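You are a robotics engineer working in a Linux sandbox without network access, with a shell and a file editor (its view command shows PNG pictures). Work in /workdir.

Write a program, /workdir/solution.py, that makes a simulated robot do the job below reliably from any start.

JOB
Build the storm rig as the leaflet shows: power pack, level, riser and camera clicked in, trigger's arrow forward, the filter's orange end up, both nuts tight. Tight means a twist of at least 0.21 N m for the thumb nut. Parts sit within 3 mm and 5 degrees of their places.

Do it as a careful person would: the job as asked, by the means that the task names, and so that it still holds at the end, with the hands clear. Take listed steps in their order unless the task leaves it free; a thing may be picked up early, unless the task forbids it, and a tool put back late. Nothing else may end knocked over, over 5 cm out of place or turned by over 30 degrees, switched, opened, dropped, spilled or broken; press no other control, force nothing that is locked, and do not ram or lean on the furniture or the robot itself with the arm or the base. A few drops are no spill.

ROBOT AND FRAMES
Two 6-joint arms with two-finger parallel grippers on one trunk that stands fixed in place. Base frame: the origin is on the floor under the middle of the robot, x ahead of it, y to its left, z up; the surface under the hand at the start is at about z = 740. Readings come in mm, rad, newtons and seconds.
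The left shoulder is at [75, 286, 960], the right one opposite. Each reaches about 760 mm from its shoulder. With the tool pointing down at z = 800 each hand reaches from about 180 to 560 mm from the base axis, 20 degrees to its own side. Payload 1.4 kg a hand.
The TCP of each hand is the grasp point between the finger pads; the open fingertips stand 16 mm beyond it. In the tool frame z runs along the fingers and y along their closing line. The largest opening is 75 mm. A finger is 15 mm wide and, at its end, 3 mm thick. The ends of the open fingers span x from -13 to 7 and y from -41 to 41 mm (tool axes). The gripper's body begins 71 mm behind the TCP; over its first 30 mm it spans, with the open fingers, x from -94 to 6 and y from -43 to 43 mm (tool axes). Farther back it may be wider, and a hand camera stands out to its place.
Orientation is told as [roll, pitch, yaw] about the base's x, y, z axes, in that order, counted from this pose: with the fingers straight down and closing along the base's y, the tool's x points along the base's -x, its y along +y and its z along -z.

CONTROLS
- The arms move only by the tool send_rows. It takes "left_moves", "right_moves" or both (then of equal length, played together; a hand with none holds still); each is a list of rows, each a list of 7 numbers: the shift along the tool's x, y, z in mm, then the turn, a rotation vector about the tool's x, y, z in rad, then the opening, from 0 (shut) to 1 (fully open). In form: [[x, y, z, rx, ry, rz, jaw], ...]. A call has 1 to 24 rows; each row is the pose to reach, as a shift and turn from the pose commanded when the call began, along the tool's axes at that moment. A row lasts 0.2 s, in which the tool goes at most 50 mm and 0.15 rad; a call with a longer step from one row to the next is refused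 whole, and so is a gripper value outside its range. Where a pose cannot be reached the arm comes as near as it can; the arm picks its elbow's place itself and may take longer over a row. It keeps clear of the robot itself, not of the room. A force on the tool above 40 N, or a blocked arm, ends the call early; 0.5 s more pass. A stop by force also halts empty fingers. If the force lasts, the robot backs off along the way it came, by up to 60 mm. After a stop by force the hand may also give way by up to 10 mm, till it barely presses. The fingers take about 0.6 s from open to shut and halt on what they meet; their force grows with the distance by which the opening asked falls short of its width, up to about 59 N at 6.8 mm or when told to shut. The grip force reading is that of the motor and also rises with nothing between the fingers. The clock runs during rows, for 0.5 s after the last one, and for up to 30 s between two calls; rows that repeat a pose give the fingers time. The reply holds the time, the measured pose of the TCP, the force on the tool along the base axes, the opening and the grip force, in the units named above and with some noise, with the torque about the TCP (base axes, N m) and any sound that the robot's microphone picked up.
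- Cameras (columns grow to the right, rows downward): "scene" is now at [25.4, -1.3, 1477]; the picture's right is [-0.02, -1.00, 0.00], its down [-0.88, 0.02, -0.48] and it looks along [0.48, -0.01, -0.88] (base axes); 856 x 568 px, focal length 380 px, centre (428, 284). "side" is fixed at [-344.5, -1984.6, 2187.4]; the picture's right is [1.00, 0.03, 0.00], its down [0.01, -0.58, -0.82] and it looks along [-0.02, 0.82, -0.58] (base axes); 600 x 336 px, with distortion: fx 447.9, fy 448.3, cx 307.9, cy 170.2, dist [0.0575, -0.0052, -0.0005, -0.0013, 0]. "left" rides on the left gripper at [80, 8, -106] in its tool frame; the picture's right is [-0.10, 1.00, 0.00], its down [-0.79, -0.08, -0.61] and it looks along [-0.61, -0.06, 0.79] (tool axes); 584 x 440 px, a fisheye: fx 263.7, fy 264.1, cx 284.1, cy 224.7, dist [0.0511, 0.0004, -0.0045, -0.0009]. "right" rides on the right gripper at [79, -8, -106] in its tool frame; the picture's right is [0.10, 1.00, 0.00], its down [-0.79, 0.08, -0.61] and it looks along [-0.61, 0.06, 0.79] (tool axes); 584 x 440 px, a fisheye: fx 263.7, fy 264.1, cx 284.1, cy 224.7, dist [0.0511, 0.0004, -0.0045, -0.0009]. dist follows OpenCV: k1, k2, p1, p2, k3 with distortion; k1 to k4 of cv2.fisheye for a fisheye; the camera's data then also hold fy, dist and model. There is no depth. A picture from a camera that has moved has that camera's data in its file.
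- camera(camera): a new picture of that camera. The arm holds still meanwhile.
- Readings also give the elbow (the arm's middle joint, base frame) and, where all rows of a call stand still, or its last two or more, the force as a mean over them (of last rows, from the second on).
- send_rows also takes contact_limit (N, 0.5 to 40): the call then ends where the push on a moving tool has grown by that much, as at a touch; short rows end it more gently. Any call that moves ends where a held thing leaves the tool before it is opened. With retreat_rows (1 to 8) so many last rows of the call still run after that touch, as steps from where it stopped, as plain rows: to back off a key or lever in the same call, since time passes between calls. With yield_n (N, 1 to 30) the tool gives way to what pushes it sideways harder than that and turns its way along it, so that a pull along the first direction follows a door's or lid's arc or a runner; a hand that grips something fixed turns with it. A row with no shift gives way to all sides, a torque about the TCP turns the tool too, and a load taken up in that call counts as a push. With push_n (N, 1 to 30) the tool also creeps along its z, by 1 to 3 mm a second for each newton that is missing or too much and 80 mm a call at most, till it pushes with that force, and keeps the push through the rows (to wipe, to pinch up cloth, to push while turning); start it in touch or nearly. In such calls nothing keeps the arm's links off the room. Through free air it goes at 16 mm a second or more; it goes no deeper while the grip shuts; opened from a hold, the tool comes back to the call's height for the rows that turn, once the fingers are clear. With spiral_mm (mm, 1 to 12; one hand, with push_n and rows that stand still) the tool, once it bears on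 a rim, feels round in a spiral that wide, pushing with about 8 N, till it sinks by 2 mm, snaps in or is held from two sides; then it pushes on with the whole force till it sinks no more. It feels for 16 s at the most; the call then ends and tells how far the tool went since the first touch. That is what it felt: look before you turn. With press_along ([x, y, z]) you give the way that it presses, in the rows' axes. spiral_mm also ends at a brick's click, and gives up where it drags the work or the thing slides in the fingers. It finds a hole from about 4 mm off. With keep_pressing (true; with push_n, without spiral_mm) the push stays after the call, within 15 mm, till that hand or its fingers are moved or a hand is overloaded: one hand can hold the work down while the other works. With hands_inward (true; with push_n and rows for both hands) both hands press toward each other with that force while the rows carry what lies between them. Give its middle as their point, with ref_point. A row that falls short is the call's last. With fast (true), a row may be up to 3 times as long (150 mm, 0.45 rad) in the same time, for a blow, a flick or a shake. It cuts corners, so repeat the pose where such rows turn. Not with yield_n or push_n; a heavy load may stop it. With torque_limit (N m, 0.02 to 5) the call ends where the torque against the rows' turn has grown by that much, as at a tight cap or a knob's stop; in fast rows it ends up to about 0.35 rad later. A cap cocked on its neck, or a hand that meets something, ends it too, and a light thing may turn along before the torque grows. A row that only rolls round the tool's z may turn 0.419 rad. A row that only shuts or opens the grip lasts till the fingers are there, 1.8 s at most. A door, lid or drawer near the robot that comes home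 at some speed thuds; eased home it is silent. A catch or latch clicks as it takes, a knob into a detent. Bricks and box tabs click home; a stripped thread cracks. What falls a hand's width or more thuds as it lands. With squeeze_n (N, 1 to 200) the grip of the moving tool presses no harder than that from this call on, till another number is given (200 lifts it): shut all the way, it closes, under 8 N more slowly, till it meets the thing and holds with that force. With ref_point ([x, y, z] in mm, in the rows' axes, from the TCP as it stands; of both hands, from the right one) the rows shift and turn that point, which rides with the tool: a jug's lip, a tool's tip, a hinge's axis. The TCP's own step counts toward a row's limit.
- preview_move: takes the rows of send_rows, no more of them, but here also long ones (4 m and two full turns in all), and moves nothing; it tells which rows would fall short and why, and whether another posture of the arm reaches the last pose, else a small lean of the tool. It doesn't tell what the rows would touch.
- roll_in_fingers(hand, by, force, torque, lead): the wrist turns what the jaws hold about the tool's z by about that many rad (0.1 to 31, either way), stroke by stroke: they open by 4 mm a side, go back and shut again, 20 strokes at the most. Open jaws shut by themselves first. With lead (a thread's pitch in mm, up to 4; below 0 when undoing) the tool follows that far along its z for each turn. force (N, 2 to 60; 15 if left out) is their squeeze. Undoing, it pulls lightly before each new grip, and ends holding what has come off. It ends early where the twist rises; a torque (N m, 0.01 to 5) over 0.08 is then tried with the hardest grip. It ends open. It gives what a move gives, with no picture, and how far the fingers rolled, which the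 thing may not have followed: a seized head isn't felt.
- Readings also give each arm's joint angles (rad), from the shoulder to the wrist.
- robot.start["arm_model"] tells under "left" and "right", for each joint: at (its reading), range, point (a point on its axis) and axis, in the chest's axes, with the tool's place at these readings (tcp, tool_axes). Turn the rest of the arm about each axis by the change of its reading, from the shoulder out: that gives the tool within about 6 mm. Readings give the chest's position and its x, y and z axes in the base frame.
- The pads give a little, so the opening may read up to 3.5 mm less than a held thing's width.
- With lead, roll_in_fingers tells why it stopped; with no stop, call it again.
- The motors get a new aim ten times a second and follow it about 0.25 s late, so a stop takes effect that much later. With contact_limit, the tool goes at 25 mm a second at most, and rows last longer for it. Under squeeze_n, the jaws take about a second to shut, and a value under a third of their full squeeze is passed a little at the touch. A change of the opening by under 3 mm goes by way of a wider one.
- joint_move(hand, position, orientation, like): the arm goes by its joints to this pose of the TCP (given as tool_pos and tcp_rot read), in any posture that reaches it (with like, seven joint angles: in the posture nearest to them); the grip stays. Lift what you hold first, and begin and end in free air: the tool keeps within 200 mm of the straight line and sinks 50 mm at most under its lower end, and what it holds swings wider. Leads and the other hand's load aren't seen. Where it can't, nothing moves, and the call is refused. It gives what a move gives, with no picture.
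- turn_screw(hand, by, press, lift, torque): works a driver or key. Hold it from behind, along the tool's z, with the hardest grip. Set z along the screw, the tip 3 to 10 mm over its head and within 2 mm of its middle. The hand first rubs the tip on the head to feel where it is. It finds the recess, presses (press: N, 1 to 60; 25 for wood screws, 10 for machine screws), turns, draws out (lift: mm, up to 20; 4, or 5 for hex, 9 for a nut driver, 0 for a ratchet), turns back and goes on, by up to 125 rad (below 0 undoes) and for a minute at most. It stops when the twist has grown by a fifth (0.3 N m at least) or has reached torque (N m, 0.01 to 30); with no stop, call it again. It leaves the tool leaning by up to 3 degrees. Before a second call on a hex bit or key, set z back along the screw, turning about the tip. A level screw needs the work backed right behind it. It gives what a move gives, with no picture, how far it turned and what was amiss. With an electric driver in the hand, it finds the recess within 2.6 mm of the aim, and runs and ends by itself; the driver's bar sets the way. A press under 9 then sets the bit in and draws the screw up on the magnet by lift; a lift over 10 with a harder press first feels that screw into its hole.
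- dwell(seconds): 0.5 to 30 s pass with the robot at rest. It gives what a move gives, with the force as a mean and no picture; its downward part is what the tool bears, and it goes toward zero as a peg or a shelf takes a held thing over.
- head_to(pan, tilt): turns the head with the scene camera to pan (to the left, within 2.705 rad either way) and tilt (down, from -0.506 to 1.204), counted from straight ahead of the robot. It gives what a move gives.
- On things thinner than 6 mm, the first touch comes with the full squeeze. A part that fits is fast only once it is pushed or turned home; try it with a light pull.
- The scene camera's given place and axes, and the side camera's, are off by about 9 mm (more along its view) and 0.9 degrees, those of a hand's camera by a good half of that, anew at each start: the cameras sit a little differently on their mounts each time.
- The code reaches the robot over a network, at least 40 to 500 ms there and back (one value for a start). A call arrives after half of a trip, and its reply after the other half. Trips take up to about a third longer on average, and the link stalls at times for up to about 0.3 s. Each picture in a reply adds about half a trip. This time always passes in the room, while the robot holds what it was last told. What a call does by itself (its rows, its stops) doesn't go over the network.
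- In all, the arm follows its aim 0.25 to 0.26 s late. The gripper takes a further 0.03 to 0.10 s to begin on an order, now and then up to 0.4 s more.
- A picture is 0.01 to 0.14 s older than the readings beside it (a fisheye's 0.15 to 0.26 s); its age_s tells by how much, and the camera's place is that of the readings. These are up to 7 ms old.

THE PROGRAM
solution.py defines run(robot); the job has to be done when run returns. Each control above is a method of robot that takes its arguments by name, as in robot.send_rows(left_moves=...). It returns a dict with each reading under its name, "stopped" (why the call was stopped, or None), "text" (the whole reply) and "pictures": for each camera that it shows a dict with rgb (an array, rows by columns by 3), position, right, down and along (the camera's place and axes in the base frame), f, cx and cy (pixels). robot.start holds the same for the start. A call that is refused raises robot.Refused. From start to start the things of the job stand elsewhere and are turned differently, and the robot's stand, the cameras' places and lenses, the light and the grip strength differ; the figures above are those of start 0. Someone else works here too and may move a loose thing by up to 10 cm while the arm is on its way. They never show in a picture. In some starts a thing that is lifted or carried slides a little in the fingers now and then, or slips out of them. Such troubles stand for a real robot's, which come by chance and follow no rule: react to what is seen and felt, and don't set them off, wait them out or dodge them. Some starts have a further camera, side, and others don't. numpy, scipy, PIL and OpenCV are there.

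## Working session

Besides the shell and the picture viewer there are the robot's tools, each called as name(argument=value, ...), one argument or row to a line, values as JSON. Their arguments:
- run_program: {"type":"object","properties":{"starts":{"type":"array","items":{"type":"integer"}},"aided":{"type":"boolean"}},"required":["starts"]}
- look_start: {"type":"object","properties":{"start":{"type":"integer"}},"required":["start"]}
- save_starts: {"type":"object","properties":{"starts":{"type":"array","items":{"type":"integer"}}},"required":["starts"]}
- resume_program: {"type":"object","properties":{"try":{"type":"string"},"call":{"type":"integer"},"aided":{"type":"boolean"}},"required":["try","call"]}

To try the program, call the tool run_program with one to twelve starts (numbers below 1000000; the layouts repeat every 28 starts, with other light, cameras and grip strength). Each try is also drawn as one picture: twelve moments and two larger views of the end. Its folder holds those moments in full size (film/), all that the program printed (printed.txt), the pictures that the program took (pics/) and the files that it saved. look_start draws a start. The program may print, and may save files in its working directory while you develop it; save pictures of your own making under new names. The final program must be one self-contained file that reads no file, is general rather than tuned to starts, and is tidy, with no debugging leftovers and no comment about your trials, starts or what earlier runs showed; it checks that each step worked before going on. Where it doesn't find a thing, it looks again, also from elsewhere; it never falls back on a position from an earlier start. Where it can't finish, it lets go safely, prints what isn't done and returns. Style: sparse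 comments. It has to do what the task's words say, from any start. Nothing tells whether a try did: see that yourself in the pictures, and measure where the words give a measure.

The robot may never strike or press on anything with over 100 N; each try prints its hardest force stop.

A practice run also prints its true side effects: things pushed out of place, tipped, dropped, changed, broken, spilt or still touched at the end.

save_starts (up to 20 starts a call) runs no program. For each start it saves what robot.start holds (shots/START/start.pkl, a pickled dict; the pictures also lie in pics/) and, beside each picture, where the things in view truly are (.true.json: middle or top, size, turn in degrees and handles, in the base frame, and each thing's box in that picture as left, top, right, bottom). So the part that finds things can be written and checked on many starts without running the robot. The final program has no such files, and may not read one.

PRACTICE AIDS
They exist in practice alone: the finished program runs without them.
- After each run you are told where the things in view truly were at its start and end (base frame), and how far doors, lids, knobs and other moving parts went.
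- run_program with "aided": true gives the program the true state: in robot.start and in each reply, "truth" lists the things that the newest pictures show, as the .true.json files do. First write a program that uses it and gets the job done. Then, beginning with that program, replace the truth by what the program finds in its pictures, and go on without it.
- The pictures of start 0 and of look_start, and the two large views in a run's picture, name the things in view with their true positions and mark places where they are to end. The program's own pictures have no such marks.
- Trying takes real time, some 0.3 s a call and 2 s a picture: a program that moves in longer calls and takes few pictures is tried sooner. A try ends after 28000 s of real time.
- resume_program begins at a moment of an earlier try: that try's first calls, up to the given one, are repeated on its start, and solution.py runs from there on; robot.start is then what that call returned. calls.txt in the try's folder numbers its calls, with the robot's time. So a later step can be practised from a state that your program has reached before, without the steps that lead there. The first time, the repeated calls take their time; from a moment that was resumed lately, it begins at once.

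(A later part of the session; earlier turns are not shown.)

```bash
cd /workdir && cat src/k_job.py
```

```text
# ---------------------------------------------------------------- the job

# A picture or a plan that leaves nothing to go by counts as a setback too.
TROUBLE = Setback, ValueError, IndexError


class Builder(Skills):
    def __init__(self, robot):
        super().__init__(robot)
        self.fitted, self.done, self.attempt, self.placed = {}, 0, None, None
        self.stuck, self.tries, self.vain_searches = set(), Counter(), Counter()

    def busy(self):
        return next((arm for arm in self.arms if arm.held), None)

    # -- looking round

    def tour(self):
        """Gauges both arms against the plate and has a close look at every thing."""
        self.survey()
        if not self.plate.known:
            raise Setback('the plate does not show')
        for arm in self.arms:
            for jaw in (FULL_OPENING, 30):
                arm.jaw = jaw
                self.visit([arm], self.middle(self.plate), (260, 340))
            for thing in self.loose():
                if not thing.examined and thing.kind is not LEAFLET and (thing.T[1, 3] < -40) == (arm.side > 0):
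                    arm.jaw = self.rng.uniform(15, FULL_OPENING)
                    self.visit([arm], self.middle(thing))
        self.search()

    def search(self):
        """Looks with the head, and with the hands for what that does not show: first where it cannot see."""
        view = self.survey()
        xs, ys = np.arange(max(self.table[0, 0], 170) + 20, 720, 40), np.arange(*self.table[:, 1], 40)
        points = grid(xs, ys, [TABLE + 10])
        need = sum((8 * (norm(points - t.T[:3, 3]) < 90) for t in self.things if not t.known), np.ones(len(points)))
        for _ in range(14):
            if view:
                uv, free = view.pixel(points), np.float32(self.unexplained(view))
                need *= np.where(view.shows(uv) & (view.sample(uv, free) > 0.5), 0.15, 1)
            need *= flat_distances(self.layout(), points) > 0
            if all(t.known or t.fallen for t in self.things):
                return
            near = norm(points[:, None] - points) < 110
            best = (near @ need).argmax()
            need[near[best]] *= 0.5
            view = self.visit(self.arms, points[best], (240, 380))
            if view:
                self.find_missing(view, [0.6])

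    def retrieve(self, part):
        """Looks for a part that has fallen: where the head's picture hints at it, under the hand, then all over."""
        head, fall = self.picture(), np.r_[self.middle(part)[:2], TABLE + 10]
        spots = self.odd_spots(head, part, 5)
        hints = [apply(T, part.shape.middle) for merit, T, _ in self.lying_poses(head, part, spots)[:1] if merit > 0.45]
        rest = grid(np.arange(self.table[0, 0] + 40, 680, 150), np.arange(*self.table[:, 1], 150), [TABLE + 10])
        rest = rest[np.argsort(norm(rest - fall))[:12]]
        visited = []
        for point in [*hints, fall, fall, *spots, *rest]:
            eyes = [eye for earlier, eye in visited if norm(point - earlier) < 70]
            if len(eyes) > (point is fall):
                continue
            view = self.visit(self.arms, point, (190, 300), eyes)
            if view:
                visited.append((point, view.camera.T[:3, 3]))
                guesses = self.lying_poses(view, part, self.odd_spots(view, part, 4))
                self.note('guesses', point, [(round(m, 2), apply(T, part.shape.middle).round().tolist(), round(np.degrees(lean_of(T)))) for m, T, _ in guesses[:3]])
                if guesses and guesses[0][0] > 0.33 and self.inspect(part, view, guesses):
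                    return
        self.vain_searches[part] += 1

    def inspect(self, part, view, guesses):
        """Makes out from several sides how a fallen part lies."""
        part.reset(None, guesses[0][1], 3 * ADRIFT)
        point, near = self.middle(part), 110 + 1.3 * part.shape.reach
        foot = point - part.shape.reach / 3 * EZ * (part.kind is not POST)
        sights, eyes, guesses = [], [], guesses[:3]
        try:
            for again in (False, True, True):
                if again:
                    part.known = True
                    view = self.visit(self.arms, point, (near, near + 70), eyes)
                    guesses += self.lying_poses(view, part, [foot])[:3] if view else []
                if view:
                    sights.append((self.match(view, part), inv(view.camera.T)))
                    eyes.append(view.camera.T[:3, 3])
        finally:
            part.known = False
        if self.decide(part, sights, guesses):
            return True
        part.not_at.append(point[:2])
        return False

    # -- making room

    def pick_ways(self, part, layout):
        def chastened(found):
            return {key: cost + 1.5 * sum(part.setbacks[k] for k in key) for key, cost in found.items()}
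        found = chastened(ways(pick_costs, self.arms, part.kind, part.T, layout))
        if part.kind in FILTERS and abs(part.T[2, 1]) > 0.99:
            found |= chastened(flush_ways(self.arms, part.kind, part.T, layout))
        if part.parent is None and (part.fallen or min(found.values(), default=np.inf) > 5):
            found |= chastened(odd_ways(self.arms, part.kind, part.T, layout, self.rng))
        return found

    def easy_ways(self, kind):
        return {(arm, grip): 0 for arm in self.arms for grip in usable_grips(kind) if grip.cost < 0.2}

    def take_up(self, part, way):
        self.attempt = part, way
        self.pick(part, way)

    def shift_aside(self, part, later):
        """Sets a part where it stands clear of a later layout. False if there is no way to."""
        layout = without(self.layout(part), part)
        way, spot = stopover(part.kind, self.pick_ways(part, layout), self.easy_ways(part.kind), layout, later,
                             self.table, self.rng)
        self.note('aside', part.kind.name, way and way.cost)
        if way:
            self.take_up(part, way)
            self.put_down(way.arm, spot)
        return way is not None

    def movable(self):
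        return [t for t in self.loose() if t.kind.grips and t is not self.plate and not t.fallen]

    def rig_for(self, part, plate=None):
        return rig_before(steps_of(part.kind)[-1], self.plate.T if plate is None else plate)

    def clear_the_rig(self):
        """Shifts the parts that would be hard to take once the rig has grown beside them."""
        for part in self.movable():
            rig, case = self.rig_for(part), (self.arms, part.kind, part.T)
            if (self.tries[part, self.plate] < 2 and np.isinf(pick_cost(*case, rig, True))
                    and pick_cost(*case, rig) > pick_cost(*case, {}) + 0.3):
                self.tries[part, self.plate] += self.shift_aside(part, rig)

    def draw_nearer(self, part):
        if part.parent is not None or not (part.fallen or part.kind.top) or self.tries[part] > 7:
            return False
        way, shift = drag_plan(self.arms, part, without(self.layout(part), part), self.table, self.rng)
        if way:
            self.note('drag', part.kind.name, shift, way.cost)
            self.attempt = part, way
            self.tries[part] += 1
            self.drag(part, way, shift)
            part.setbacks.clear()
        return way is not None

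    def clear_way_to(self, part):
        layout = without(self.layout(part), part)
        now = min(self.pick_ways(part, layout).values(), default=np.inf)
        for other in sorted(self.movable(), key=lambda t: -t.shape.reach):
            if other is not part and norm(other.T[:3, 3] - part.T[:3, 3]) < 350 and self.tries[part, other] < 2:
                found = self.pick_ways(part, without(layout, other))
                if min(found.values(), default=np.inf) < now - 0.7:
                    self.tries[part, other] += 1
                    if self.shift_aside(other, {**self.rig_for(other), **lane(min(found, key=found.get)[0], part.T)}):
                        return True
        return False

    def get_at(self, part):
        """Draws a part nearer or shifts what bars the way to it; the latter first if the part might tip."""
        remedies = [self.draw_nearer, self.clear_way_to]
        tall = not part.fallen and part.shape.hi[2] > 20
        return any(remedy(part) for remedy in (remedies[::-1] if tall else remedies))

    def place_plate(self):
        plate = self.plate
        if self.busy():
            self.put_back(self.busy())
        goal, blockers = plate_plan(self.arms, plate, self.layout(), self.table, set(self.movable()) - self.stuck)
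        self.note('plate', plate.T[:2, 3], np.degrees(yaw_of(plate.T)), goal[:2, 3], np.degrees(yaw_of(goal)), [t.kind.name for t in blockers])
        swept = {Ghost(PLATE.shape, i): (T, 10) for i, T in enumerate(slide(plate.T, goal, 6))}
        for part in blockers:
            if not (part.known and self.shift_aside(part, {**swept, **self.rig_for(part, goal)})):
                self.stuck |= {part} if part.known else set()
                raise Setback(f'the {part.kind.name} cannot be shifted')
        if max(gap(plate.T, goal) * np.array([1, 100])) > 5:
            way = plate_way(self.arms, plate, slide(plate.T, goal, 9), self.layout())
            if way is None:
                raise Setback('the plate cannot be slid into reach')
            self.slide_plate(way, goal)
            if max(gap(plate.T, goal) * np.array([1, 200])) > 20:
                raise Setback('the plate did not follow the hand')
        self.placed = plate.T

    # -- the steps

    def seat_of(self, step):
        kind, under, at = STEPS[step]
        return Seat(self.plate if under is None else self.fitted[under], pose(at), kind.entry, kind.drop)

    def candidates(self, step):
        """The parts that may serve for a step; one that sits badly on the rig comes first."""
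        parts = [t for t in self.present() if t.kind is STEPS[step][0] and t not in self.fitted.values()]
        return [t for t in parts if t.rides_on(self.plate)] or parts

    def seat_ways(self, step, part):
        base, at, _, _ = self.seat_of(step)
        return ways(seat_costs, self.arms, part.kind, base.T @ at, without(self.layout(base), part), True)

    def passing(self, part, first, second):
        """A meeting of the hands that leads on: to a `second` way, to one that can right the part, or to any."""
        kind, layout = part.kind, without(self.layout(), part)
        grips = usable_grips(kind) + any_grips(kind)
        takers = {(arm, grip): grip.cost + cost for grip, cost in zip(grips, cost_to_go(kind, grips))
                  for arm in self.arms if cost < STAGE + PASSING}
        plan = meeting(kind, first, {**takers, **second}, layout, self.table, self.rng)
        if plan is None:
            goals = sorted(second, key=second.get)[:8]
            helpers = {(self.other(arm), grip): PASSING + grip.cost for grip in grips[-150:] for arm, goal in goals
                       if hand_gap(grip, goal) > HANDS_APART + 3}
            plan = meeting(kind, first, helpers, layout, self.table, self.rng)
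        return plan

    def onward(self, part, first, second, limit=np.inf):
        """The best way on from the `first` ways to the `second`: by a spot on the table, or from hand to hand."""
        kind, layout, best = part.kind, without(self.layout(part), part), (limit, None, None)
        least = min(first.values(), default=np.inf) + min(second.values(), default=np.inf)
        for rest, cost, links in sorted(zip(kind.rests, *righting(kind)), key=lambda item: item[1]):
            if least + 2 + cost < best[0]:
                takers = {(arm, grip): cost + grip.cost for arm in self.arms for grip in links} if cost else second
                way, spot = stopover(kind, first, takers, layout, {}, self.table, self.rng, rest)
                best = min(best, (way.cost + 2, way, spot) if way else best, key=lambda option: option[0])
        if least + PASSING + 4 < best[0]:
            plan = self.passing(part, first, second)
            best = min(best, (plan.cost + PASSING, plan.give, plan) if plan else best, key=lambda option: option[0])
        return best

    def choose(self, step):
        """The part to take for a step, how, and what to do with it if it has to be gripped anew."""
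        options = []
        for part in self.candidates(step):
            first, second = self.pick_ways(part, without(self.layout(part), part)), self.seat_ways(step, part)
            way = best_way(first, second)
            if way:
                options.append((way.cost, way, None, part))
            if way is None or way.cost > 4 and part.kind not in RACKED:
                options.append((*self.onward(part, first, second, way.cost if way else np.inf), part))
        return min((option for option in options if option[1]), key=lambda option: option[0], default=[None] * 4)[1:]

    def take_for(self, step):
        name = STEPS[step][0].name
        if not self.candidates(step):
            raise Setback(f'no {name} is in sight')
        way, then, part = self.choose(step)
        if way and shows_hole(part) and part.setbacks.total() > 2 and self.draw_nearer(part):
            return
        if way:
            self.note('step', step, name, way.arm.name, np.degrees(lean_of(part.T @ way.grip.T @ TOOL_DOWN)).round(), round(way.cost, 1), then is not None)
            self.take_up(part, way)
            self.hand_on(way.arm, then)
        elif not any(self.get_at(part) for part in self.candidates(step)):
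            for part in self.candidates(step):
                if part.fallen:
                    part.question()
            raise Setback(f'there is no way to bring a {name} to its place')

    def hand_on(self, arm, then):
        if isinstance(then, Meeting):
            self.note('pass', arm.held.kind.name, then.take.arm.name, then.T[:3, 3], round(then.cost, 1), then.take.grip.fine)
            self.pass_on(then)
        elif then is not None:
            self.note('down', round(np.degrees(lean_of(then))))
            self.put_down(arm, then)

    def regrip(self, arm, step):
        """Sets the held part down to take it anew, or passes it to the other hand."""
        then = self.onward(arm.held, {(arm, self.actual_grip(arm)): 0}, self.seat_ways(step, arm.held))[2]
        if then is None:
            raise Setback(f'the {arm.held.kind.name} cannot be gripped anew')
        self.hand_on(arm, then)

    def serves(self, costs, arm, base, at):
        """Whether the hand's grip will do to put its part at a place on `base`."""
        found = costs(arm, self.actual_grip(arm), arm.held.kind, base.T @ at, self.layout(base), 0)
        return arm.grip.fine and np.isfinite(found.min())

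    def fetch(self, step):
        """Gets the step's part into a hand, with a grip that serves at its seat."""
        kind, (base, at, _, _) = STEPS[step][0], self.seat_of(step)
        if not self.busy():
            self.clear_the_rig()
        for _ in range(9):
            arm = self.busy()
            if arm is None:
                self.take_for(step)
            elif arm.held.kind is not kind or arm.failures > 1:
                self.put_back(arm)
            elif self.serves(seat_costs, arm, base, at):
                return arm
            else:
                self.regrip(arm, step)
        raise Setback(f'the {kind.name} cannot be gripped as its place asks')

    def put_back(self, arm):
        """Returns the held part to its stand, to a free spot on the table, or to where it lay."""
        part, kind, grip = arm.held, arm.held.kind, self.actual_grip(arm)
        if kind in RACKED:
            stand, local = part.rack
            if self.serves(pick_costs, arm, stand, local):
                return self.insert(arm, Seat(stand, local, (kind.lift - 8) * EZ, 0.0))
            return self.put_down(arm, part.haunts[0])
        spot = stopover(kind, {(arm, grip): 0}, self.easy_ways(kind), self.layout(part), self.rig_for(part),
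                        self.table, self.rng)[1]
        self.put_down(arm, part.haunts[0] if spot is None else spot)

    def hover(self, part, step):
        """Brings an empty hand over a part that lies in its seat."""
        seat, found = self.seat_of(step), self.seat_ways(step, part)
        if not found:
            raise Setback(f'no hand can get at the {part.kind.name}')
        arm, grip = min(found, key=found.get)
        T = seat.base.T @ seat.at
        twin = self.best_twin(seat_costs, arm, grip, part.kind, T, without(self.layout(seat.base), part))
        self.go(arm, backed(raised(T, max(0, short_of(seat, part))) @ twin @ grip.T, NUT_BACK_OFF + 15))
        self.catch = None
        return arm

    def adopt(self, part, step):
        """Takes a part that has fallen into its seat as put there."""
        arm, seat = self.hover(part, step), self.seat_of(step)
        doubtful = short_of(seat, part) > 2
        self.set_seated(part, seat)
        self.finish(arm, part, seat, doubtful)

    def relatch(self):
        """Presses the camera's stack home again, since one of its catches has been heard to open."""
        step = max(step for step in self.fitted if STEPS[step][0] in (CAMERA, TRIGGER))
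        self.press_home(self.hover(self.fitted[step], step), self.fitted[step], True)
        if self.sprung:
            raise Setback('the camera and its riser do not click in again')

    def do_step(self, step):
        if step <= steps_of(RISER)[0] and max(gap(self.plate.T, self.placed) * np.array([1, 200])) > 18:
            self.place_plate()
        if self.sprung and steps_of(CAMERA)[0] < step <= steps_of(ROOF)[0] and not self.busy():
            self.relatch()
        seat = self.seat_of(step)
        if not (step in self.fitted and self.fitted[step].known):
            self.fitted.pop(step, None)
            part = next((t for t in self.candidates(step) if t.fallen and t.parent is None and lies_in(seat, t)), None)
            if part and not self.busy() and self.seat_ways(step, part):
                self.adopt(part, step)
            else:
                arm = self.fetch(step)
                part = arm.held
                self.insert(arm, seat)
            self.fitted[step] = part
        if STEPS[step][0] is NUT:
            self.screw(self.fitted[step], seat)

    # -- setbacks

    def withdraw(self, arm):
        if not arm.held and arm.opening > arm.jaw + 1.5:
            self.set_jaw(arm, min(arm.opening + 10, FULL_OPENING))
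        if clearance(arm, arm.q[None], arm.opening, self.obstacles(arm))[0][0] < 12:
            self.back_off(arm, 30)
        self.park(arm)

    def recover(self, thorough):
        """Takes the hands away and looks at everything. `thorough`: what is missing may have been knocked over."""
        if self.busy():
            self.busy().failures += 1
            self.survey()
            return
        if self.attempt:
            part, way = self.attempt
            part.setbacks.update([way.arm, way.grip])
            if part.known and part not in self.fitted.values() and (part.fallen or part.setbacks.total() == 6):
                part.question()
        self.attempt = None
        for arm in self.arms:
            self.withdraw(arm)
        self.search()
        for part in self.things:
            if not part.known and part.kind.rests and (part.fallen or thorough) and self.vain_searches[part] < 3:
                self.retrieve(part)

    def persist(self, action, *arguments, tries=12):
        for attempt in range(tries):
            try:
                if attempt:
                    self.recover(attempt > 1)
                action(*arguments)
                self.attempt = None
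                return
            except TROUBLE as setback:
                self.note('trace', '' if isinstance(setback, Setback) else traceback.format_exc()[-700:])
                print(f'Setback: {setback}.')
        raise Setback('too many setbacks')

    def build(self):
        for action in (self.swing_clear, self.tour, self.place_plate):
            self.persist(action)
        for step in range(len(STEPS)):
            self.persist(self.do_step, step)
            self.done += 1

    def leave(self):
        """Lets go of what a hand still holds and takes both hands clear."""
        for arm in self.arms:
            for action in (self.put_back, self.put_back, self.release, self.withdraw, self.withdraw):
                try:
                    if arm.held or action == self.withdraw:
                        action(arm)
                except TROUBLE as setback:
                    print(f'Setback: {setback}.')

    def release(self, arm):
        lowest = apply(arm.held.T, arm.held.shape.skin)[:, 2].min()
        try:
            self.straight(arm, raised(arm.T, TABLE - lowest - 3), 5, contact_limit=5)
        finally:
            self.let_go(arm, 8)


def run(robot):
    builder = Builder(robot)
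    try:
        builder.build()
    except TROUBLE as setback:
        print(f'Stopped: {setback}.')
    builder.leave()
    left = [kind.name for kind, _, _ in STEPS[builder.done:]]
    print('Not done: ' + ', '.join(left) + '.' if left else 'The storm rig is built.')
```

```bash
cd /workdir && cat src/g_plan.py
```

```text
# ---------------------------------------------------------------- planning

Way = namedtuple('Way', 'cost arm grip')
Meeting = namedtuple('Meeting', 'cost give take hold T')
Ghost = namedtuple('Ghost', 'shape number')
BACK_OFF, NUT_BACK_OFF, HOVER, CRUISE, HANDS_APART = 55.0, 28.0, 10.0, 18.0, 6.0
# What it costs to set a part down and take it anew, and to pass it from hand to hand.
STAGE, PASSING = 6.0, 9.0


def open_for(grip, play=9.0):
    return min(FULL_OPENING, grip.width + 2 * play)


@lru_cache(None)
def usable_grips(kind):
    """The grips at which the hand touches the part with its pads alone."""
    def free(grip, opening, backs, least):
        balls = hand_balls(opening)
        X = apply(backed(grip.T, np.array(backs)), balls[:, :3])
        return (kind.shape.distance(X.reshape(-1, 3)).reshape(len(backs), -1) - balls[:, 3]).min() > least
    return [g for g in kind.grips if free(g, g.width + 1, [0], 0) and free(g, open_for(g), range(0, 60, 8), 1.5)]


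def distances(layout, X, r, horizon=45.0):
    """From balls at X (..., 3) to the table and to a layout: {thing: (pose, doubt)}."""
    shape, r = X.shape[:-1], np.broadcast_to(r, X.shape[:-1]).ravel()
    X = X.reshape(-1, 3)
    d = np.full(len(X), horizon)
    for thing, (T, doubt) in layout.items():
        s = thing.shape
        local = (X - T[:3, 3]) @ T[:3, :3]
        outside = np.maximum(s.lo - local, local - s.hi)
        near = np.flatnonzero(np.maximum(np.maximum(outside[:, 0], outside[:, 1]), outside[:, 2]) - r - doubt < d)
        if len(near):
            d[near] = np.minimum(d[near], s.distance(local[near]) - r[near] - doubt)
    return d.reshape(shape)


def arm_balls(arm, q, opening, load=()):
    """Places (n, m, 3) and radii of the balls that fill the hand, its load, the wrist and the forearm."""
    upper, fore, wrist, tool = arm.kin.frames(q)
    hand = np.vstack([hand_balls(opening), np.c_[np.reshape(load, (-1, 3)), np.zeros(len(load))]])
    groups = ((tool, hand), (wrist, WRIST_BALLS), (fore, FOREARM_BALLS))
    X = np.concatenate([apply(T, B[:, :3]) for T, B in groups], 1)
    return X, np.concatenate([B[:, 3] for _, B in groups]), len(hand), (upper[:, :3, 3], fore[:, :3, 3])


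def body(arm, q, opening):
    """An arm as a layout."""
    links = UPPER_BALLS, FOREARM_BALLS, WRIST_BALLS, hand_balls(opening)
    return {Ghost(Balls(balls), 0): place for balls, place in zip(links, zip(arm.kin.frames(q), (20, 20, 15, 0)))}


def clearance(arm, q, opening, layout, load=()):
    """How far the arm stays from things and from the table, and whether it keeps off the robot."""
    X, r, hand, upper_arm = arm_balls(arm, q, opening, load)
    things, table = distances(layout, X, r).min(1), (X[..., 2] - r).min(1) - TABLE
    own = [SHELF.distance(X.reshape(-1, 3)).reshape(X.shape[:2]) - r - 9,
           segment_distance(X, (-60, 0, 800), (-60, 0, 1600)) - r - 60,
           segment_distance(X[:, :hand], *upper_arm) - r[:hand] - 38]
    own += [segment_distance(X[:, :hand + 1], (60, y, 860), (60, y, 958)) - r[:hand + 1] - 72 for y in (-300, 300)]
    return things, table, np.min([d.min(1) for d in own], 0)


def grip_costs(arm, grip, kind, T, layout, offsets, play=9.0, margin=1.0, back=BACK_OFF):
    """For each twin of a part at T: the cost of holding it by `grip`, also when it is moved by `offsets`."""
    tools = kind.twins @ grip.T
    backs = backed(tools[:, None], back * np.array([0.35, 0.7, 1]))
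    carried = pose(offsets) @ tools[:, None]
    q = arm.kin.joints(T @ np.concatenate([carried, pose(offsets[0]) @ backs], 1))
    room = joint_room(q).min(1)
    costs, fit = np.full(len(tools), np.inf), np.flatnonzero(room > 0.045 * margin)
    if len(fit):
        things, table, own = (d.reshape(len(fit), -1).min(1)
                              for d in clearance(arm, q[fit].reshape(-1, 6), open_for(grip, play), layout))
        cost = grip.cost + 2 * np.clip(1 - room[fit] / 0.35, 0, 1) ** 2 + 3 * np.clip(1 - things / 14, 0, 1) ** 2
        costs[fit] = np.where(np.min([things, table, own], 0) > 5 * margin - 3.5, cost, np.inf)
    return costs


def lift_offsets(kind):
    return np.outer([0, 0.5, 1], (kind.lift + HOVER) * EZ)


def seat_offsets(kind):
    start = kind.entry + HOVER * unit(kind.entry)
    return np.array([kind.drop * EZ, (kind.drop * EZ + start) / 2, start, start + 10 * EZ])


def pick_costs(arm, grip, kind, T, layout, margin=1.0):
    return grip_costs(arm, grip, kind, T, layout, lift_offsets(kind) @ T[:3, :3], 9.0, margin)


def seat_costs(arm, grip, kind, T, layout, margin=1.0):
    back = NUT_BACK_OFF if kind is NUT else BACK_OFF
    return grip_costs(arm, grip, kind, T, layout, seat_offsets(kind), 4.0, margin, back)


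def feasible(costs):
    return {key: cost for key, cost in costs.items() if np.isfinite(cost)}


def ways(costs, arms, kind, T, layout, fine=False):
    """The cost of each (arm, grip) that works at T."""
    return feasible({(arm, grip): costs(arm, grip, kind, T, layout).min()
                     for arm in arms for grip in usable_grips(kind) if grip.fine or not fine})


def padded(layout, extra):
    return {thing: (T, doubt + extra) for thing, (T, doubt) in layout.items()}


def pick_cost(arms, kind, T, layout, fine=False):
    """What it costs to take a part at T with some room to spare."""
    best = np.inf
    for grip in sorted(usable_grips(kind), key=lambda grip: grip.cost):
        if grip.cost < best and (grip.fine or not fine):
            best = min(best, *(pick_costs(arm, grip, kind, T, padded(layout, 7)).min() for arm in arms))
    return best


def roomy(arm, tools, opening, layout):
    """Which of many tool poses the arm can take, and what their lack of room costs."""
    q, balls = arm.kin.joints(tools), hand_balls(opening)
    lowest = (tools[:, 2, :3] @ balls[:, :3].T - balls[:, 3]).min(1) + tools[:, 2, 3]
    index = np.flatnonzero((joint_room(q) > 0.06) & (lowest > TABLE + 2))[:1500]
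    things, table, own = clearance(arm, q[index], opening, layout)
    cost = 3 * np.clip(1 - things / 20, 0, 1) ** 2 + 2 * np.clip(1 - joint_room(q[index]) / 0.35, 0, 1) ** 2
    free = np.min([things, table, own], 0) > 2
    return index[free], cost[free]


def pinches(kind, grip, slack=1.5):
    """Whether both fingertips would bear on the part, and nothing else of the hand."""
    def gaps(T, opening):
        balls = hand_balls(opening)
        return kind.shape.distance(apply(T, balls[:, :3])) - balls[:, 3], balls
    inside, balls = gaps(grip.T, grip.width - 4)
    pads = [(inside < 0) & (balls[:, 2] > -10) & (side * balls[:, 1] > 0) for side in (-1, 1)]
    return (min(pad.sum() for pad in pads) > 2 and gaps(grip.T, grip.width + slack)[0].min() > 0
            and all(gaps(backed(grip.closing().T, back), open_for(grip))[0].min() > 2 for back in (0, 15, 35)))


@lru_cache(None)
def any_grips(kind, count=500):
    """Grips from all sides, each across one of the part's solids, or across all that lie between the pads."""
    def across(T):
        hits = (shape.cast(apply(T, 200 * way), -way[None] @ T[:3, :3].T) for way in (EY, -EY))
        (a, i, m), (b, j, n) = (next(zip(*hit)) for hit in hits)
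        on_lever = kind is RISER and RED in (shape.solids[i]['colour'], shape.solids[j]['colour'])
        if on_lever or np.isinf(a + b) or (m - n) @ T[:3, 1] < 1.9:
            return T, np.inf
        return T @ pose((b - a) / 2 * EY), 400 - a - b
    shape, rng, grips = kind.shape, np.random.default_rng(0), []
    sizes = np.sort(shape.halves, 1)[:, 1:].prod(1)
    for i in rng.choice(len(sizes), 12 * count, p=sizes / sizes.sum()):
        half, axis = shape.halves[i], rng.integers(3)
        point = rng.uniform(-half, half) * (np.arange(3) != axis) * (EZ if shape.radii[i] and axis < 2 else 1)
        T = (inv(shape.to_blocks[i]) @ spin(2, rng.uniform(-PI, PI) * (shape.radii[i] > 0))
             @ pose(point, np.roll(np.eye(3), axis - 1, 0))
             @ spin(2, PI * rng.integers(2)) @ spin(1, rng.uniform(-PI, PI)))
        options = (Grip(backed(T, 8), width, False, 4 + (0.01 + 0.2 * kind.mass) * norm(T[:3, 3] - shape.middle))
                   for T, width in ((T, 2 * half[axis]), across(T)) if width < 68)
        grips += itertools.islice((grip for grip in options if pinches(kind, grip)), 1)
        if len(grips) == count:
            break
    return grips


@lru_cache(None)
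def flush_grips(kind):
    """Grips from edge to edge for a filter that lies flat. It is as wide as the open jaws, so they end above it."""
    grips = []
    for turn, tilt, quarter in grid([PI / 2, -PI / 2], [-0.25, 0, 0.3, 0.55], [0, 1][:1 + (kind is DARK_FILTER)]):
        height = 3 + 8 * (np.cos(tilt) + abs(np.sin(tilt)))
        T = backed(pose(kind.shape.middle) @ spin(0, PI / 2) @ spin(2, turn), height) @ spin(1, -tilt)
        grips.append(Grip(backed(T, 8), FULL_OPENING, False, 4 + 12 * tilt ** 2, tuple(quarter * PI / 2 * T[1, :3])))
    return grips


def flush_ways(arms, kind, T, layout):
    return feasible({(arm, grip): pick_costs(arm, grip.closing(), kind, T, layout).min()
                     for arm in arms for grip in flush_grips(kind)})


def varied_grips(kind, count, rng, skew):
    """Random variants of a part's grips, not yet checked."""
    bases = usable_grips(kind) + any_grips(kind)
    picks = rng.integers(len(bases), size=count)
    wobble = rng.uniform(-1, 1, (count, 5)) * rng.uniform(size=(count, 1)) ** 0.5
    tools = np.array([grip.T for grip in bases])[picks] @ pose(8 * EZ + wobble[:, :2] @ [(6, 0, 0), (0, 0, 4)])
    tools = backed(rng.choice(kind.twins, count) @ tools @ spin(1, 0.35 * wobble[:, 2]), 8)
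    return [Grip(T, base.width, False, max(4, base.cost) + 0.7 * abs(x) + 1.5 * skew * np.hypot(a, b),
                 (skew * a * (0.5 if base.width < 5 else 0.15), 0, skew * b * 0.2))
            for T, base, (x, _, _, a, b) in zip(tools, map(bases.__getitem__, picks), wobble)]


def headroom(kind, grips, rests):
    """(rests, grips): how far the open hand stays off the table when the part lies in each of these rests."""
    balls, ups = hand_balls(0), (np.array(rests)[:, None] @ kind.twins)[..., 2, :]
    rooms = []
    for grip in grips:
        up = ups @ grip.T
        shut = (up[..., :3] @ balls[:, :3].T - balls[:, 3]).min(-1) + up[..., 3]
        lowest = shut - np.abs(up[..., 1]) * open_for(grip) / 2
        rooms.append(np.where(up[..., 2] < -0.2, lowest, -np.inf).max(1))
    return np.reshape(rooms, (-1, len(ups))).T


@lru_cache(None)
def righting(kind):
    """For each rest: what it costs to get the part from there into a fine grip, and the grips that lead on."""
    costs = np.array([0 if rest[2, 2] > 0.99 or kind is POST else np.inf for rest in kind.rests])
    grips, links = varied_grips(kind, 25000, np.random.default_rng(0), 0), [[] for _ in costs]
    rooms = headroom(kind, grips, kind.rests)
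    for cost in (STAGE, 2 * STAGE):
        onward = np.minimum(rooms, rooms[costs < cost].max(0, initial=-np.inf))
        for rest in np.flatnonzero(np.isinf(costs)):
            fit = [replace(g, cost=g.cost + 3 * max(1 - room / 12, 0) ** 2)
                   for g, room in zip(grips, onward[rest]) if room > 2.5]
            links[rest] = list(itertools.islice((g for g in sorted(fit, key=lambda g: g.cost) if pinches(kind, g)), 24))
            costs[rest] = cost if len(links[rest]) > 3 else np.inf
    return costs, links


def cost_to_go(kind, grips):
    """What it will cost to get from each of these grips to a fine one, by way of the table."""
    costs = np.where(headroom(kind, grips, kind.rests) > 2.5, righting(kind)[0][:, None], np.inf)
    return STAGE + costs.min(0, initial=PASSING)


def odd_ways(arms, kind, T, layout, rng):
    """Like `ways`, with grips from any side and a little askew, for a part that is hard to get at."""
    links = [replace(grip, T=twin @ grip.T) for grips in righting(kind)[1] for grip in grips for twin in kind.twins]
    grips, found = links + varied_grips(kind, 20000, rng, 1), {}
    skews = pose(8 * EZ) @ twist([(0, 0, 0, *grip.skew) for grip in grips]) @ pose(-8 * EZ)
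    tools = T @ np.array([grip.T for grip in grips]) @ skews
    for arm in arms:
        index, cost = roomy(arm, tools, min(open_for(grip) for grip in kind.grips), layout)
        fit = [grips[i] for i in index]
        cost += [grip.cost for grip in fit]
        for order in (cost + cost_to_go(kind, fit), cost + 6 * tools[index, 2, 2] ** 2):
            for grip in itertools.islice((fit[i] for i in np.argsort(order) if pinches(kind, fit[i])), 30):
                found[arm, grip] = pick_costs(arm, grip.closing(), kind, T, layout).min()
    return feasible(found)


def best_way(first, second):
    both = [Way(first[key] + second[key], *key) for key in first if key in second]
    return min(both, key=lambda way: way.cost, default=None)


def reach_costs(kind, keys, poses, offsets):
    """A quick bound from reach alone: the cost (poses, keys) of each (arm, grip)."""
    costs = np.empty((len(poses), len(keys)))
    for i, (arm, grip) in enumerate(keys):
        tools = pose(offsets[[0, -1]])[:, None] @ kind.twins[::2 if kind.round else 1] @ grip.T
        room = joint_room(arm.kin.joints(poses[:, None, None] @ tools)).min(1).max(1)
        costs[:, i] = np.where(room > 0.05, grip.cost + 2 * np.clip(1 - room / 0.35, 0, 1) ** 2, np.inf)
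    return costs


def without(layout, *things):
    return {t: place for t, place in layout.items() if isinstance(t, Ghost) or not any(map(t.rides_on, things))}


def footprint(shape, rest=np.eye(4)):
    points = apply(rest, shape.skin) * (1, 1, 0)
    return points[np.unique(np.round(points / 16), axis=0, return_index=True)[1]]


def flat_distances(layout, X):
    """From points to the outlines of things, as seen from above."""
    d = np.full(X.shape[:-1], np.inf)
    for thing, (T, doubt) in layout.items():
        x, y, _ = T[:3, np.abs(T[2, :3]).argmin()]
        axes = spin(2, np.arctan2(y, x))[:3, :2]
        own, local = apply(T, thing.shape.skin) @ axes, X @ axes
        outside = np.maximum(own.min(0) - local, local - own.max(0))
        d = np.minimum(d, norm(np.maximum(outside, 0)) + np.minimum(outside.max(-1), 0) - doubt)
    return d


def fall_risk(X, layout, table):
    """How badly a part would land if it slipped at these points."""
    beyond = np.maximum(table[0] - X[..., :2], X[..., :2] - table[1]).max(-1)
    height = np.abs(X[..., 2] - TABLE)
    return (height / 60) ** 1.5 + 3 * (flat_distances(layout, X) < 15) + np.clip(12 + beyond / 5, 0, 25)


def free_spots(kind, rest, layout, table, rng, count=250):
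    """Poses on the table with room around them, and how much."""
    lo, hi = np.maximum(table[0], (200, -800)), np.minimum(table[1], (620, 800))
    x, y = rng.uniform(lo, hi, (int(count * (8 + kind.shape.reach / 5)), 2)).T
    poses = standing(x, y, rng.uniform(-PI, PI, len(x)))
    X = apply(poses, footprint(kind.shape, rest))
    inside = np.minimum(X[..., :2] - table[0], table[1] - X[..., :2]).min((1, 2))
    room = np.minimum(flat_distances(layout, X).min(1), np.minimum(inside, X[..., 0].min(1) - 190) + 5)
< truncated lines 300-333 >
...ying.T) @ backed(moving.T, np.array([0, 10, 25, BACK_OFF])), far[:, :3])
        return (near.distance(X.reshape(-1, 3)).reshape(4, -1) - far[:, 3]).min()
    return min(between(give, take), between(take, give))


def meeting(kind, first, second, layout, table, rng, count=1200):
    """How one of the `first` ways can pass a part to one of the `second` in the air; None if none can."""
    places = pose(rng.uniform((250, -200, TABLE + 50), (540, 200, TABLE + 300), (count, 3)))
    risk, layout = 0.4 * fall_risk(places[:, :3, 3], layout, table), padded(layout, 12)
    places = places @ twist(rng.normal(size=(count, 6)) * 0.3) @ spin(1, rng.uniform(-PI, PI, count))
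    pairs = [(a, b) for a in first for b in second if a[0] is not b[0]]
    order = np.argsort([first[a] + second[b] for a, b in pairs] + rng.uniform(0, 5, len(pairs)))
    found, tried = [], 0
    for (giver, give), (taker, take) in (pairs[k] for k in np.repeat(order, min(3, len(kind.twins)))[:2500]):
        hold = replace(take, T=rng.choice(kind.twins) @ take.T)
        apart = hand_gap(give, hold)
        if apart < HANDS_APART:
            continue
        # The hands come at the part each from its own side.
        facing = Rotation.align_vectors([(0, giver.side, 0)], [give.T[:3, 2] - hold.T[:3, 2]])[0].as_matrix()
        poses = places @ pose(R=facing) @ pose(-give.T[:3, 3])
        q, p = (arm.kin.joints(poses[:, None] @ backed(grip.T, np.array([0, 0.5, 1]) * BACK_OFF))
                for arm, grip in ((giver, give), (taker, hold)))
        room = np.minimum(joint_room(q), joint_room(p)).min(1)
        costs = (first[giver, give] + second[taker, take] + 20 / apart
                 + np.where(room > 0.12, risk + 3 * np.clip(1 - room / 0.4, 0, 1) ** 2, np.inf))
        load = apply(inv(give.T), kind.shape.skin)
        for i in np.argsort(costs)[:min(12, np.isfinite(costs).sum())]:
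            rooms = (clearance(giver, q[i, :1], give.width, layout, load),
                     clearance(giver, q[i], open_for(give), {**layout, **body(taker, p[i, 0], take.width)}),
                     clearance(taker, p[i], open_for(take), {**layout, **body(giver, q[i, 0], give.width)}))
            if (np.hstack(rooms).min(1) > (HANDS_APART - 2, 20, 10)).all():
                found.append(Meeting(costs[i], Way(costs[i], giver, give), Way(0, taker, take), hold.T, poses[i]))
                break
        tried += 1
        if len(found) >= 12 or tried >= 80:
            break
    return min(found, key=lambda plan: plan.cost, default=None)


def shows_hole(part):
    return part.kind is WEIGHT and part.T[2, 2] > 0.9


def hooks_on(arm, part, layout, rng, count=100000):
    """Ways to set shut fingertips on a part. The fingers widen from their tips, and only the tips are to bear."""
    X = apply(part.T, part.shape.skin)
    upright = shows_hole(part) or not part.fallen
    top = apply(part.T, part.kind.top) if upright else X[(X[:, 2] - 0.08 * norm(X - X.mean(0))).argmax()]
    heading, lean, roll = rng.uniform((-PI, 0, -PI), (PI, 1.25, PI), (count, 3)).T
    tools = pose(np.maximum(top, (-np.inf, -np.inf, TABLE + 6))) @ spin(2, heading) @ spin(1, lean) @ TOOL_DOWN
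    tools, (z, back, _, thick) = backed(tools @ spin(2, roll), FINGER[0, 0]), FINGER[1] - FINGER[0]
    tools = tools[back * tools[:, 2, 0] - thick * np.abs(tools[:, 2, 1]) + z * tools[:, 2, 2] > 4]
    index, costs = roomy(arm, tools, 0, layout)
    q = arm.kin.joints(tools[index])
    costs += np.arccos(-tools[index, 2, 2]) + 25 * np.maximum(1 - q[:, 2], 0) ** 2
    costs += 3 * np.maximum(1 - clearance(arm, q, 0, {})[1] / 12, 0) ** 2
    return [Way(cost, arm, Grip(T, 0, False, cost)) for cost, T in zip(costs, inv(part.T) @ tools[index])]


def drag_plan(arms, part, layout, table, rng):
    """How shut fingertips can draw a part to where it can be picked up: the way, and the shift."""
    def handy(T, room):
        if not part.fallen:
            return np.isfinite(pick_cost(arms, kind, T, layout))
        if kind in FILTERS:
            flat = levelled(min(T @ kind.twins @ inv(kind.rests[0]), key=lean_of)) @ kind.rests[0]
            return bool(flush_ways(arms, kind, flat, padded(layout, 7)))
        x, y, _ = apply(T, kind.shape.middle)
        return rooms[-1] > room and 250 < np.hypot(x - 60, abs(y) - 300) < 440

    kind, T, outline = part.kind, part.T, footprint(part.shape, part.T)
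    hooks = sorted((way for arm in arms for way in hooks_on(arm, part, layout, rng)), key=lambda way: way.cost)
    for room, length, bearing in grid([35, 18], [50, 80, 120, 160, 220], np.arange(0, 6.2, 0.3)) if hooks else ():
        shifts = np.outer(np.arange(0, length + 1, 10), [np.cos(bearing), np.sin(bearing), 0])
        path, swept = pose(shifts) @ T, outline + shifts[:, None]
        rooms = flat_distances(layout, swept).min(1)
        inside = np.minimum(swept[-1, :, :2] - np.maximum(table[0], (195, -1000)), table[1] - swept[-1, :, :2]).min()
        if (inside > 5 and (rooms >= np.minimum(8, rooms[0] + 0.15 * norm(shifts))).all()
                and all(handy(end, room) for end in path[[-1, -4] if room > 30 else [-1]])):
            for way in hooks[:30]:
                poses = np.concatenate([path, raised(path[[0, -1]], 30)]) @ way.grip.T
                if len(roomy(way.arm, poses, 0, layout)[0]) == len(poses):
                    return way, shifts[-1]
    return None, None


def joint_line(arm, a, b, step=9.0):
    ends = arm.told(np.array([a, b]))
    length = norm(ends[0, :3, 3] - ends[1, :3, 3]) + 150 * norm(b - a)
    return np.linspace(a, b, int(length / step) + 2)


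def waypoints(arm, ends, count, rng):
    """Joint readings through which a way between two ends may lead."""
    A, B = arm.kin.frames(ends)[3]
    lifted = [raised(backed(T, back), height)
              for T in (A, B) for back, height in ((0, 12), (0, 30), (0, 70), (0, 130), (50, 0), (90, 40))]
    mixed = ends[0] + rng.uniform(-0.15, 1.15, (count, 1)) * (ends[1] - ends[0])
    level = arm.kin.frames(mixed)[3]
    level[:, :2, 3] += rng.normal(size=(count, 2)) * 50
    level[:, 2, 3] = min(A[2, 3], B[2, 3]) + (abs(A[2, 3] - B[2, 3]) + 40) * rng.uniform(size=count) ** 2
    mixed += rng.normal(size=(count, 6)) * 0.25 - rng.uniform(size=(count, 1)) * (0, 0.7, 0.3, -0.5, 0, 0)
    near = ends[rng.integers(2, size=count)]
    near += rng.uniform(size=(count, 1)) * (rng.normal(size=(count, 6)) * 0.2 - (0, 0.6, 0, -0.3, 0, 0))
    nodes = np.vstack([arm.kin.joints(np.vstack([lifted, level])), mixed, near])
    return nodes[joint_room(nodes) > 0.03]


def route(arm, goal, opening, layout, load, floor, risk, rng):
    """Joint readings that lead the arm to `goal`, closely spaced, and the room at each; None if there is no way."""
    ends = np.array([arm.q, goal])
    tips = arm.kin.frames(ends)[3]

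    def rooms(q):
        things, table, own = clearance(arm, q, opening, layout, load)
        return np.stack([things, table + TABLE - floor, own + CRUISE], 1)
    at_ends = rooms(ends)

    def fits(q):
        away = norm(arm.kin.frames(q)[3][:, None, :3, 3] - tips[:, :3, 3])
        needed = np.minimum(CRUISE, (at_ends - 1.5 + np.maximum(away - 10, 0)[..., None] * (0.25, 0.5, 0.25)).min(1))
        return (rooms(q) >= needed).all(1)

    for count in (70, 120, 250) if len(load) else (0, 30, 100, 250)[:2 if floor > TABLE else 4]:
        nodes = waypoints(arm, ends, count, rng)
        nodes = np.vstack([ends, nodes[fits(nodes)] if len(nodes) else nodes])
        scaled = nodes * (1, 1, 0.8, 0.5, 0.5, 0.4) + 1e-9 * rng.normal(size=nodes.shape)
        lengths, edges = norm(scaled[:, None] - scaled) + 0.05, np.triu_indices(len(nodes), 1)
        # A nearly straight arm reckons forces that aren't there, and stops.
        stretch = 3 * np.maximum(0.72 - nodes[:, 2], 0)
        lengths += stretch[:, None] + stretch
        if len(load):
            X = apply(arm.kin.frames((nodes[:, None] + nodes) / 2)[3], load.mean(0))
            risks = risk(X)
            halves = norm(X - np.diagonal(X).T) * (risks + np.diagonal(risks)) / 600
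            lengths += halves + halves.T
        passed, lengths = set(), np.triu(lengths, 1)
        for _ in range(40 + count):
            before = dijkstra(lengths, False, 1, True)[1]
            if before[0] < 0:
                break
            chain = [0]
            while chain[-1] != 1:
                chain.append(before[chain[-1]])
            for a, b in {tuple(sorted(edge)) for edge in itertools.pairwise(chain)} - passed:
                blocked = np.flatnonzero(~fits(q := joint_line(arm, nodes[a], nodes[b])))
                if len(blocked):
                    spot = scaled[a] + (scaled[b] - scaled[a]) * blocked[len(blocked) // 2] / (len(q) - 1)
                    near = segment_distance(spot, scaled[edges[0]], scaled[edges[1]])[:, 0]
                    lengths[edges] *= 1 + np.clip(1 - near / 0.3, 0, 1)
                    lengths[a, b] = np.inf
                    break
                passed.add((a, b))
            else:
                path = np.vstack([joint_line(arm, nodes[a], nodes[b], 4.0)[1:] for a, b in itertools.pairwise(chain)])
                return path, (rooms(path)[:, :2] + (0, floor - TABLE)).min(1)
    return None


def steps_of(kind):
    return [step for step, (what, _, _) in enumerate(STEPS) if what is kind]


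def place_on_plate(step):
    _, under, at = STEPS[step]
    return pose(at) if under is None else place_on_plate(under) @ pose(at)


def lane(arm, T):
    """A layout that keeps the table free between an arm and a part."""
    x, y = (60, -300 * arm.side) - T[:2, 3]
    return {Ghost(Shape([box(GREY, (-80, 300), 220, (0, 1))], 50), -1): (standing(*T[:2, 3], np.arctan2(y, x)), 0)}


def rig_before(step, plate):
    """The layout of the parts that sit on the plate when a step comes."""
    return {Ghost(STEPS[s][0].shape, s): (plate @ place_on_plate(s), 1.0) for s in range(step)}


def slide(A, B, steps):
    """Poses on the table that lead from A to B."""
    s = np.linspace(0, 1, steps)
    x, y, z = (A[:3, 3] + np.outer(s, B[:3, 3] - A[:3, 3])).T
    return standing(x, y, yaw_of(A) + s * wrap(yaw_of(B) - yaw_of(A)), z)


def plate_way(arms, plate, path, layout):
    def along(T):
        return {t: (T @ inv(plate.T) @ P if t.rides_on(plate) else P, doubt)
                for t, (P, doubt) in layout.items() if t is not plate}
    found = [Way(max(grip_costs(arm, grip, PLATE, T, along(T), np.array([0 * EZ, 8 * EZ]))[0] for T in path), arm, grip)
             for arm in arms for grip in usable_grips(PLATE)
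             if joint_room(arm.kin.joints(path @ grip.T)).min() > 0.1]
    return min((way for way in found if np.isfinite(way.cost)), key=lambda way: way.cost, default=None)


def wrist_play(arm, seats):
    """Over how many rad the hand can turn a nut at each of these seats, if it can bring one there."""
    tools = pose(seat_offsets(NUT)[[0, -1]])[:, None] @ NUT.twins @ usable_grips(NUT)[0].T
    free = (joint_room(arm.kin.joints(seats[:, None, None] @ tools)) > 0.08).sum(-1)
    return free[:, 0] * (free[:, 1] > 1) * NUT.period


def pairing_cost(picks, seats):
    """The least total cost of taking like parts to their seats. Each entry holds the costs (..., keys)."""
    return np.min([sum((a + b).min(-1) for a, b in zip(order, seats)) for order in itertools.permutations(picks)], 0)


def reach_bound(arms, poses, layout):
    """For each pose of the plate: what reach alone adds to the cost of the later steps."""
    cost = 0
    for kind in (HOLDER, TRIGGER, *FILTERS, POST, ROOF):
        keys = [(arm, grip) for arm in arms for grip in usable_grips(kind) if grip.fine]
        seats = [reach_costs(kind, keys, poses @ place_on_plate(step), seat_offsets(kind)) for step in steps_of(kind)]
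        picks = [np.minimum(reach_costs(kind, keys, part.T[None], lift_offsets(kind)), 50 if part.parent else 2.5)
                 for part in layout if part.kind is kind]
        cost = cost + pairing_cost(picks, seats)
    return cost


def racked_cost(arms, T, layout):
    """The cost of the parts that go from their stands to the plate at T, since they cannot be set down on the way."""
    cost, fixed = 0, {thing: place for thing, place in layout.items() if thing.parent or not thing.kind.grips}
    for kind in (*FILTERS, POST):
        keys = [(arm, grip) for arm in arms for grip in usable_grips(kind)]
        picks = [ways(pick_costs, arms, kind, part.T, without(fixed, part)) for part in layout if part.kind is kind]
        seats = [ways(seat_costs, arms, kind, T @ place_on_plate(step), rig_before(step, T)) for step in steps_of(kind)]
        picks, seats = ([np.array([found.get(key, 25) for key in keys]) for found in side] for side in (picks, seats))
        cost += pairing_cost(picks, seats)
    return cost


def plate_plan(arms, plate, layout, table, shiftable):
    """Where the plate should lie for the hands to reach every seat, and which parts lie in its way."""
    here, yaws = plate.T, np.radians([-135, -120, -105, -90, -75, -60, -45])
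    x, y, yaw = grid(np.arange(max(table[0][0] + 95, 300), 470, 20), np.arange(-420, 161, 20), [*yaws, yaw_of(here)]).T
    poses = np.vstack([here[None], standing(x, y, yaw)])
    play = np.min([np.max([wrist_play(arm, poses @ place_on_plate(step)) for arm in arms], 0)
                   for step in steps_of(NUT)], 0)
    poses, play = poses[play > 1.9], play[play > 1.9]
    paths = np.array([slide(here, T, 9) for T in poses])
    moved = norm((poses - here).reshape(-1, 16)) > 0
    cost = (moved + norm(poses[:, :3, 3] - here[:3, 3]) / 250 + np.abs(wrap(yaw_of(poses) - yaw_of(here)))
            + np.minimum(4, 3 * wrap(yaw_of(poses) + PI / 2) ** 2) + 2 * np.clip(3.4 - play, 0, None))
    corners = apply(poses, grid([-125, 125], [-85, 85], [0]))[..., :2]
    inside = np.minimum(corners - np.maximum(table[0], (195, -1000)), table[1] - corners).min((1, 2))
    cost[moved & (inside < 0)] = np.inf
    in_way = {}
    for thing, (T, doubt) in without(layout, plate).items():
        local = apply(inv(paths[:, 1:]), apply(T, footprint(thing.shape)))
        in_way[thing] = moved & ((np.abs(local[..., :2]) - (125, 85)).max(-1).min((1, 2)) < 10 + doubt)
        cost[in_way[thing]] += 1.3 + (thing.shape.reach / 60) ** 2 if thing in shiftable else np.inf
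    index = np.flatnonzero(np.isfinite(cost))
    cost[index] += reach_bound(arms, poses[index], layout)
    found = []
    for i in sorted(index, key=cost.__getitem__)[:150]:
        blockers = [thing for thing in in_way if in_way[thing][i]]
        if not moved[i] or plate_way(arms, plate, paths[i], without(layout, *blockers)):
            found.append((cost[i] + 0.7 * racked_cost(arms, poses[i], layout), poses[i], blockers))
        if len(found) >= 30 or len(found) >= 8 and min(f[0] for f in found) < cost[i] + 12:
            break
    return min(found, key=lambda f: f[0], default=(0, here, []))[1:]
```

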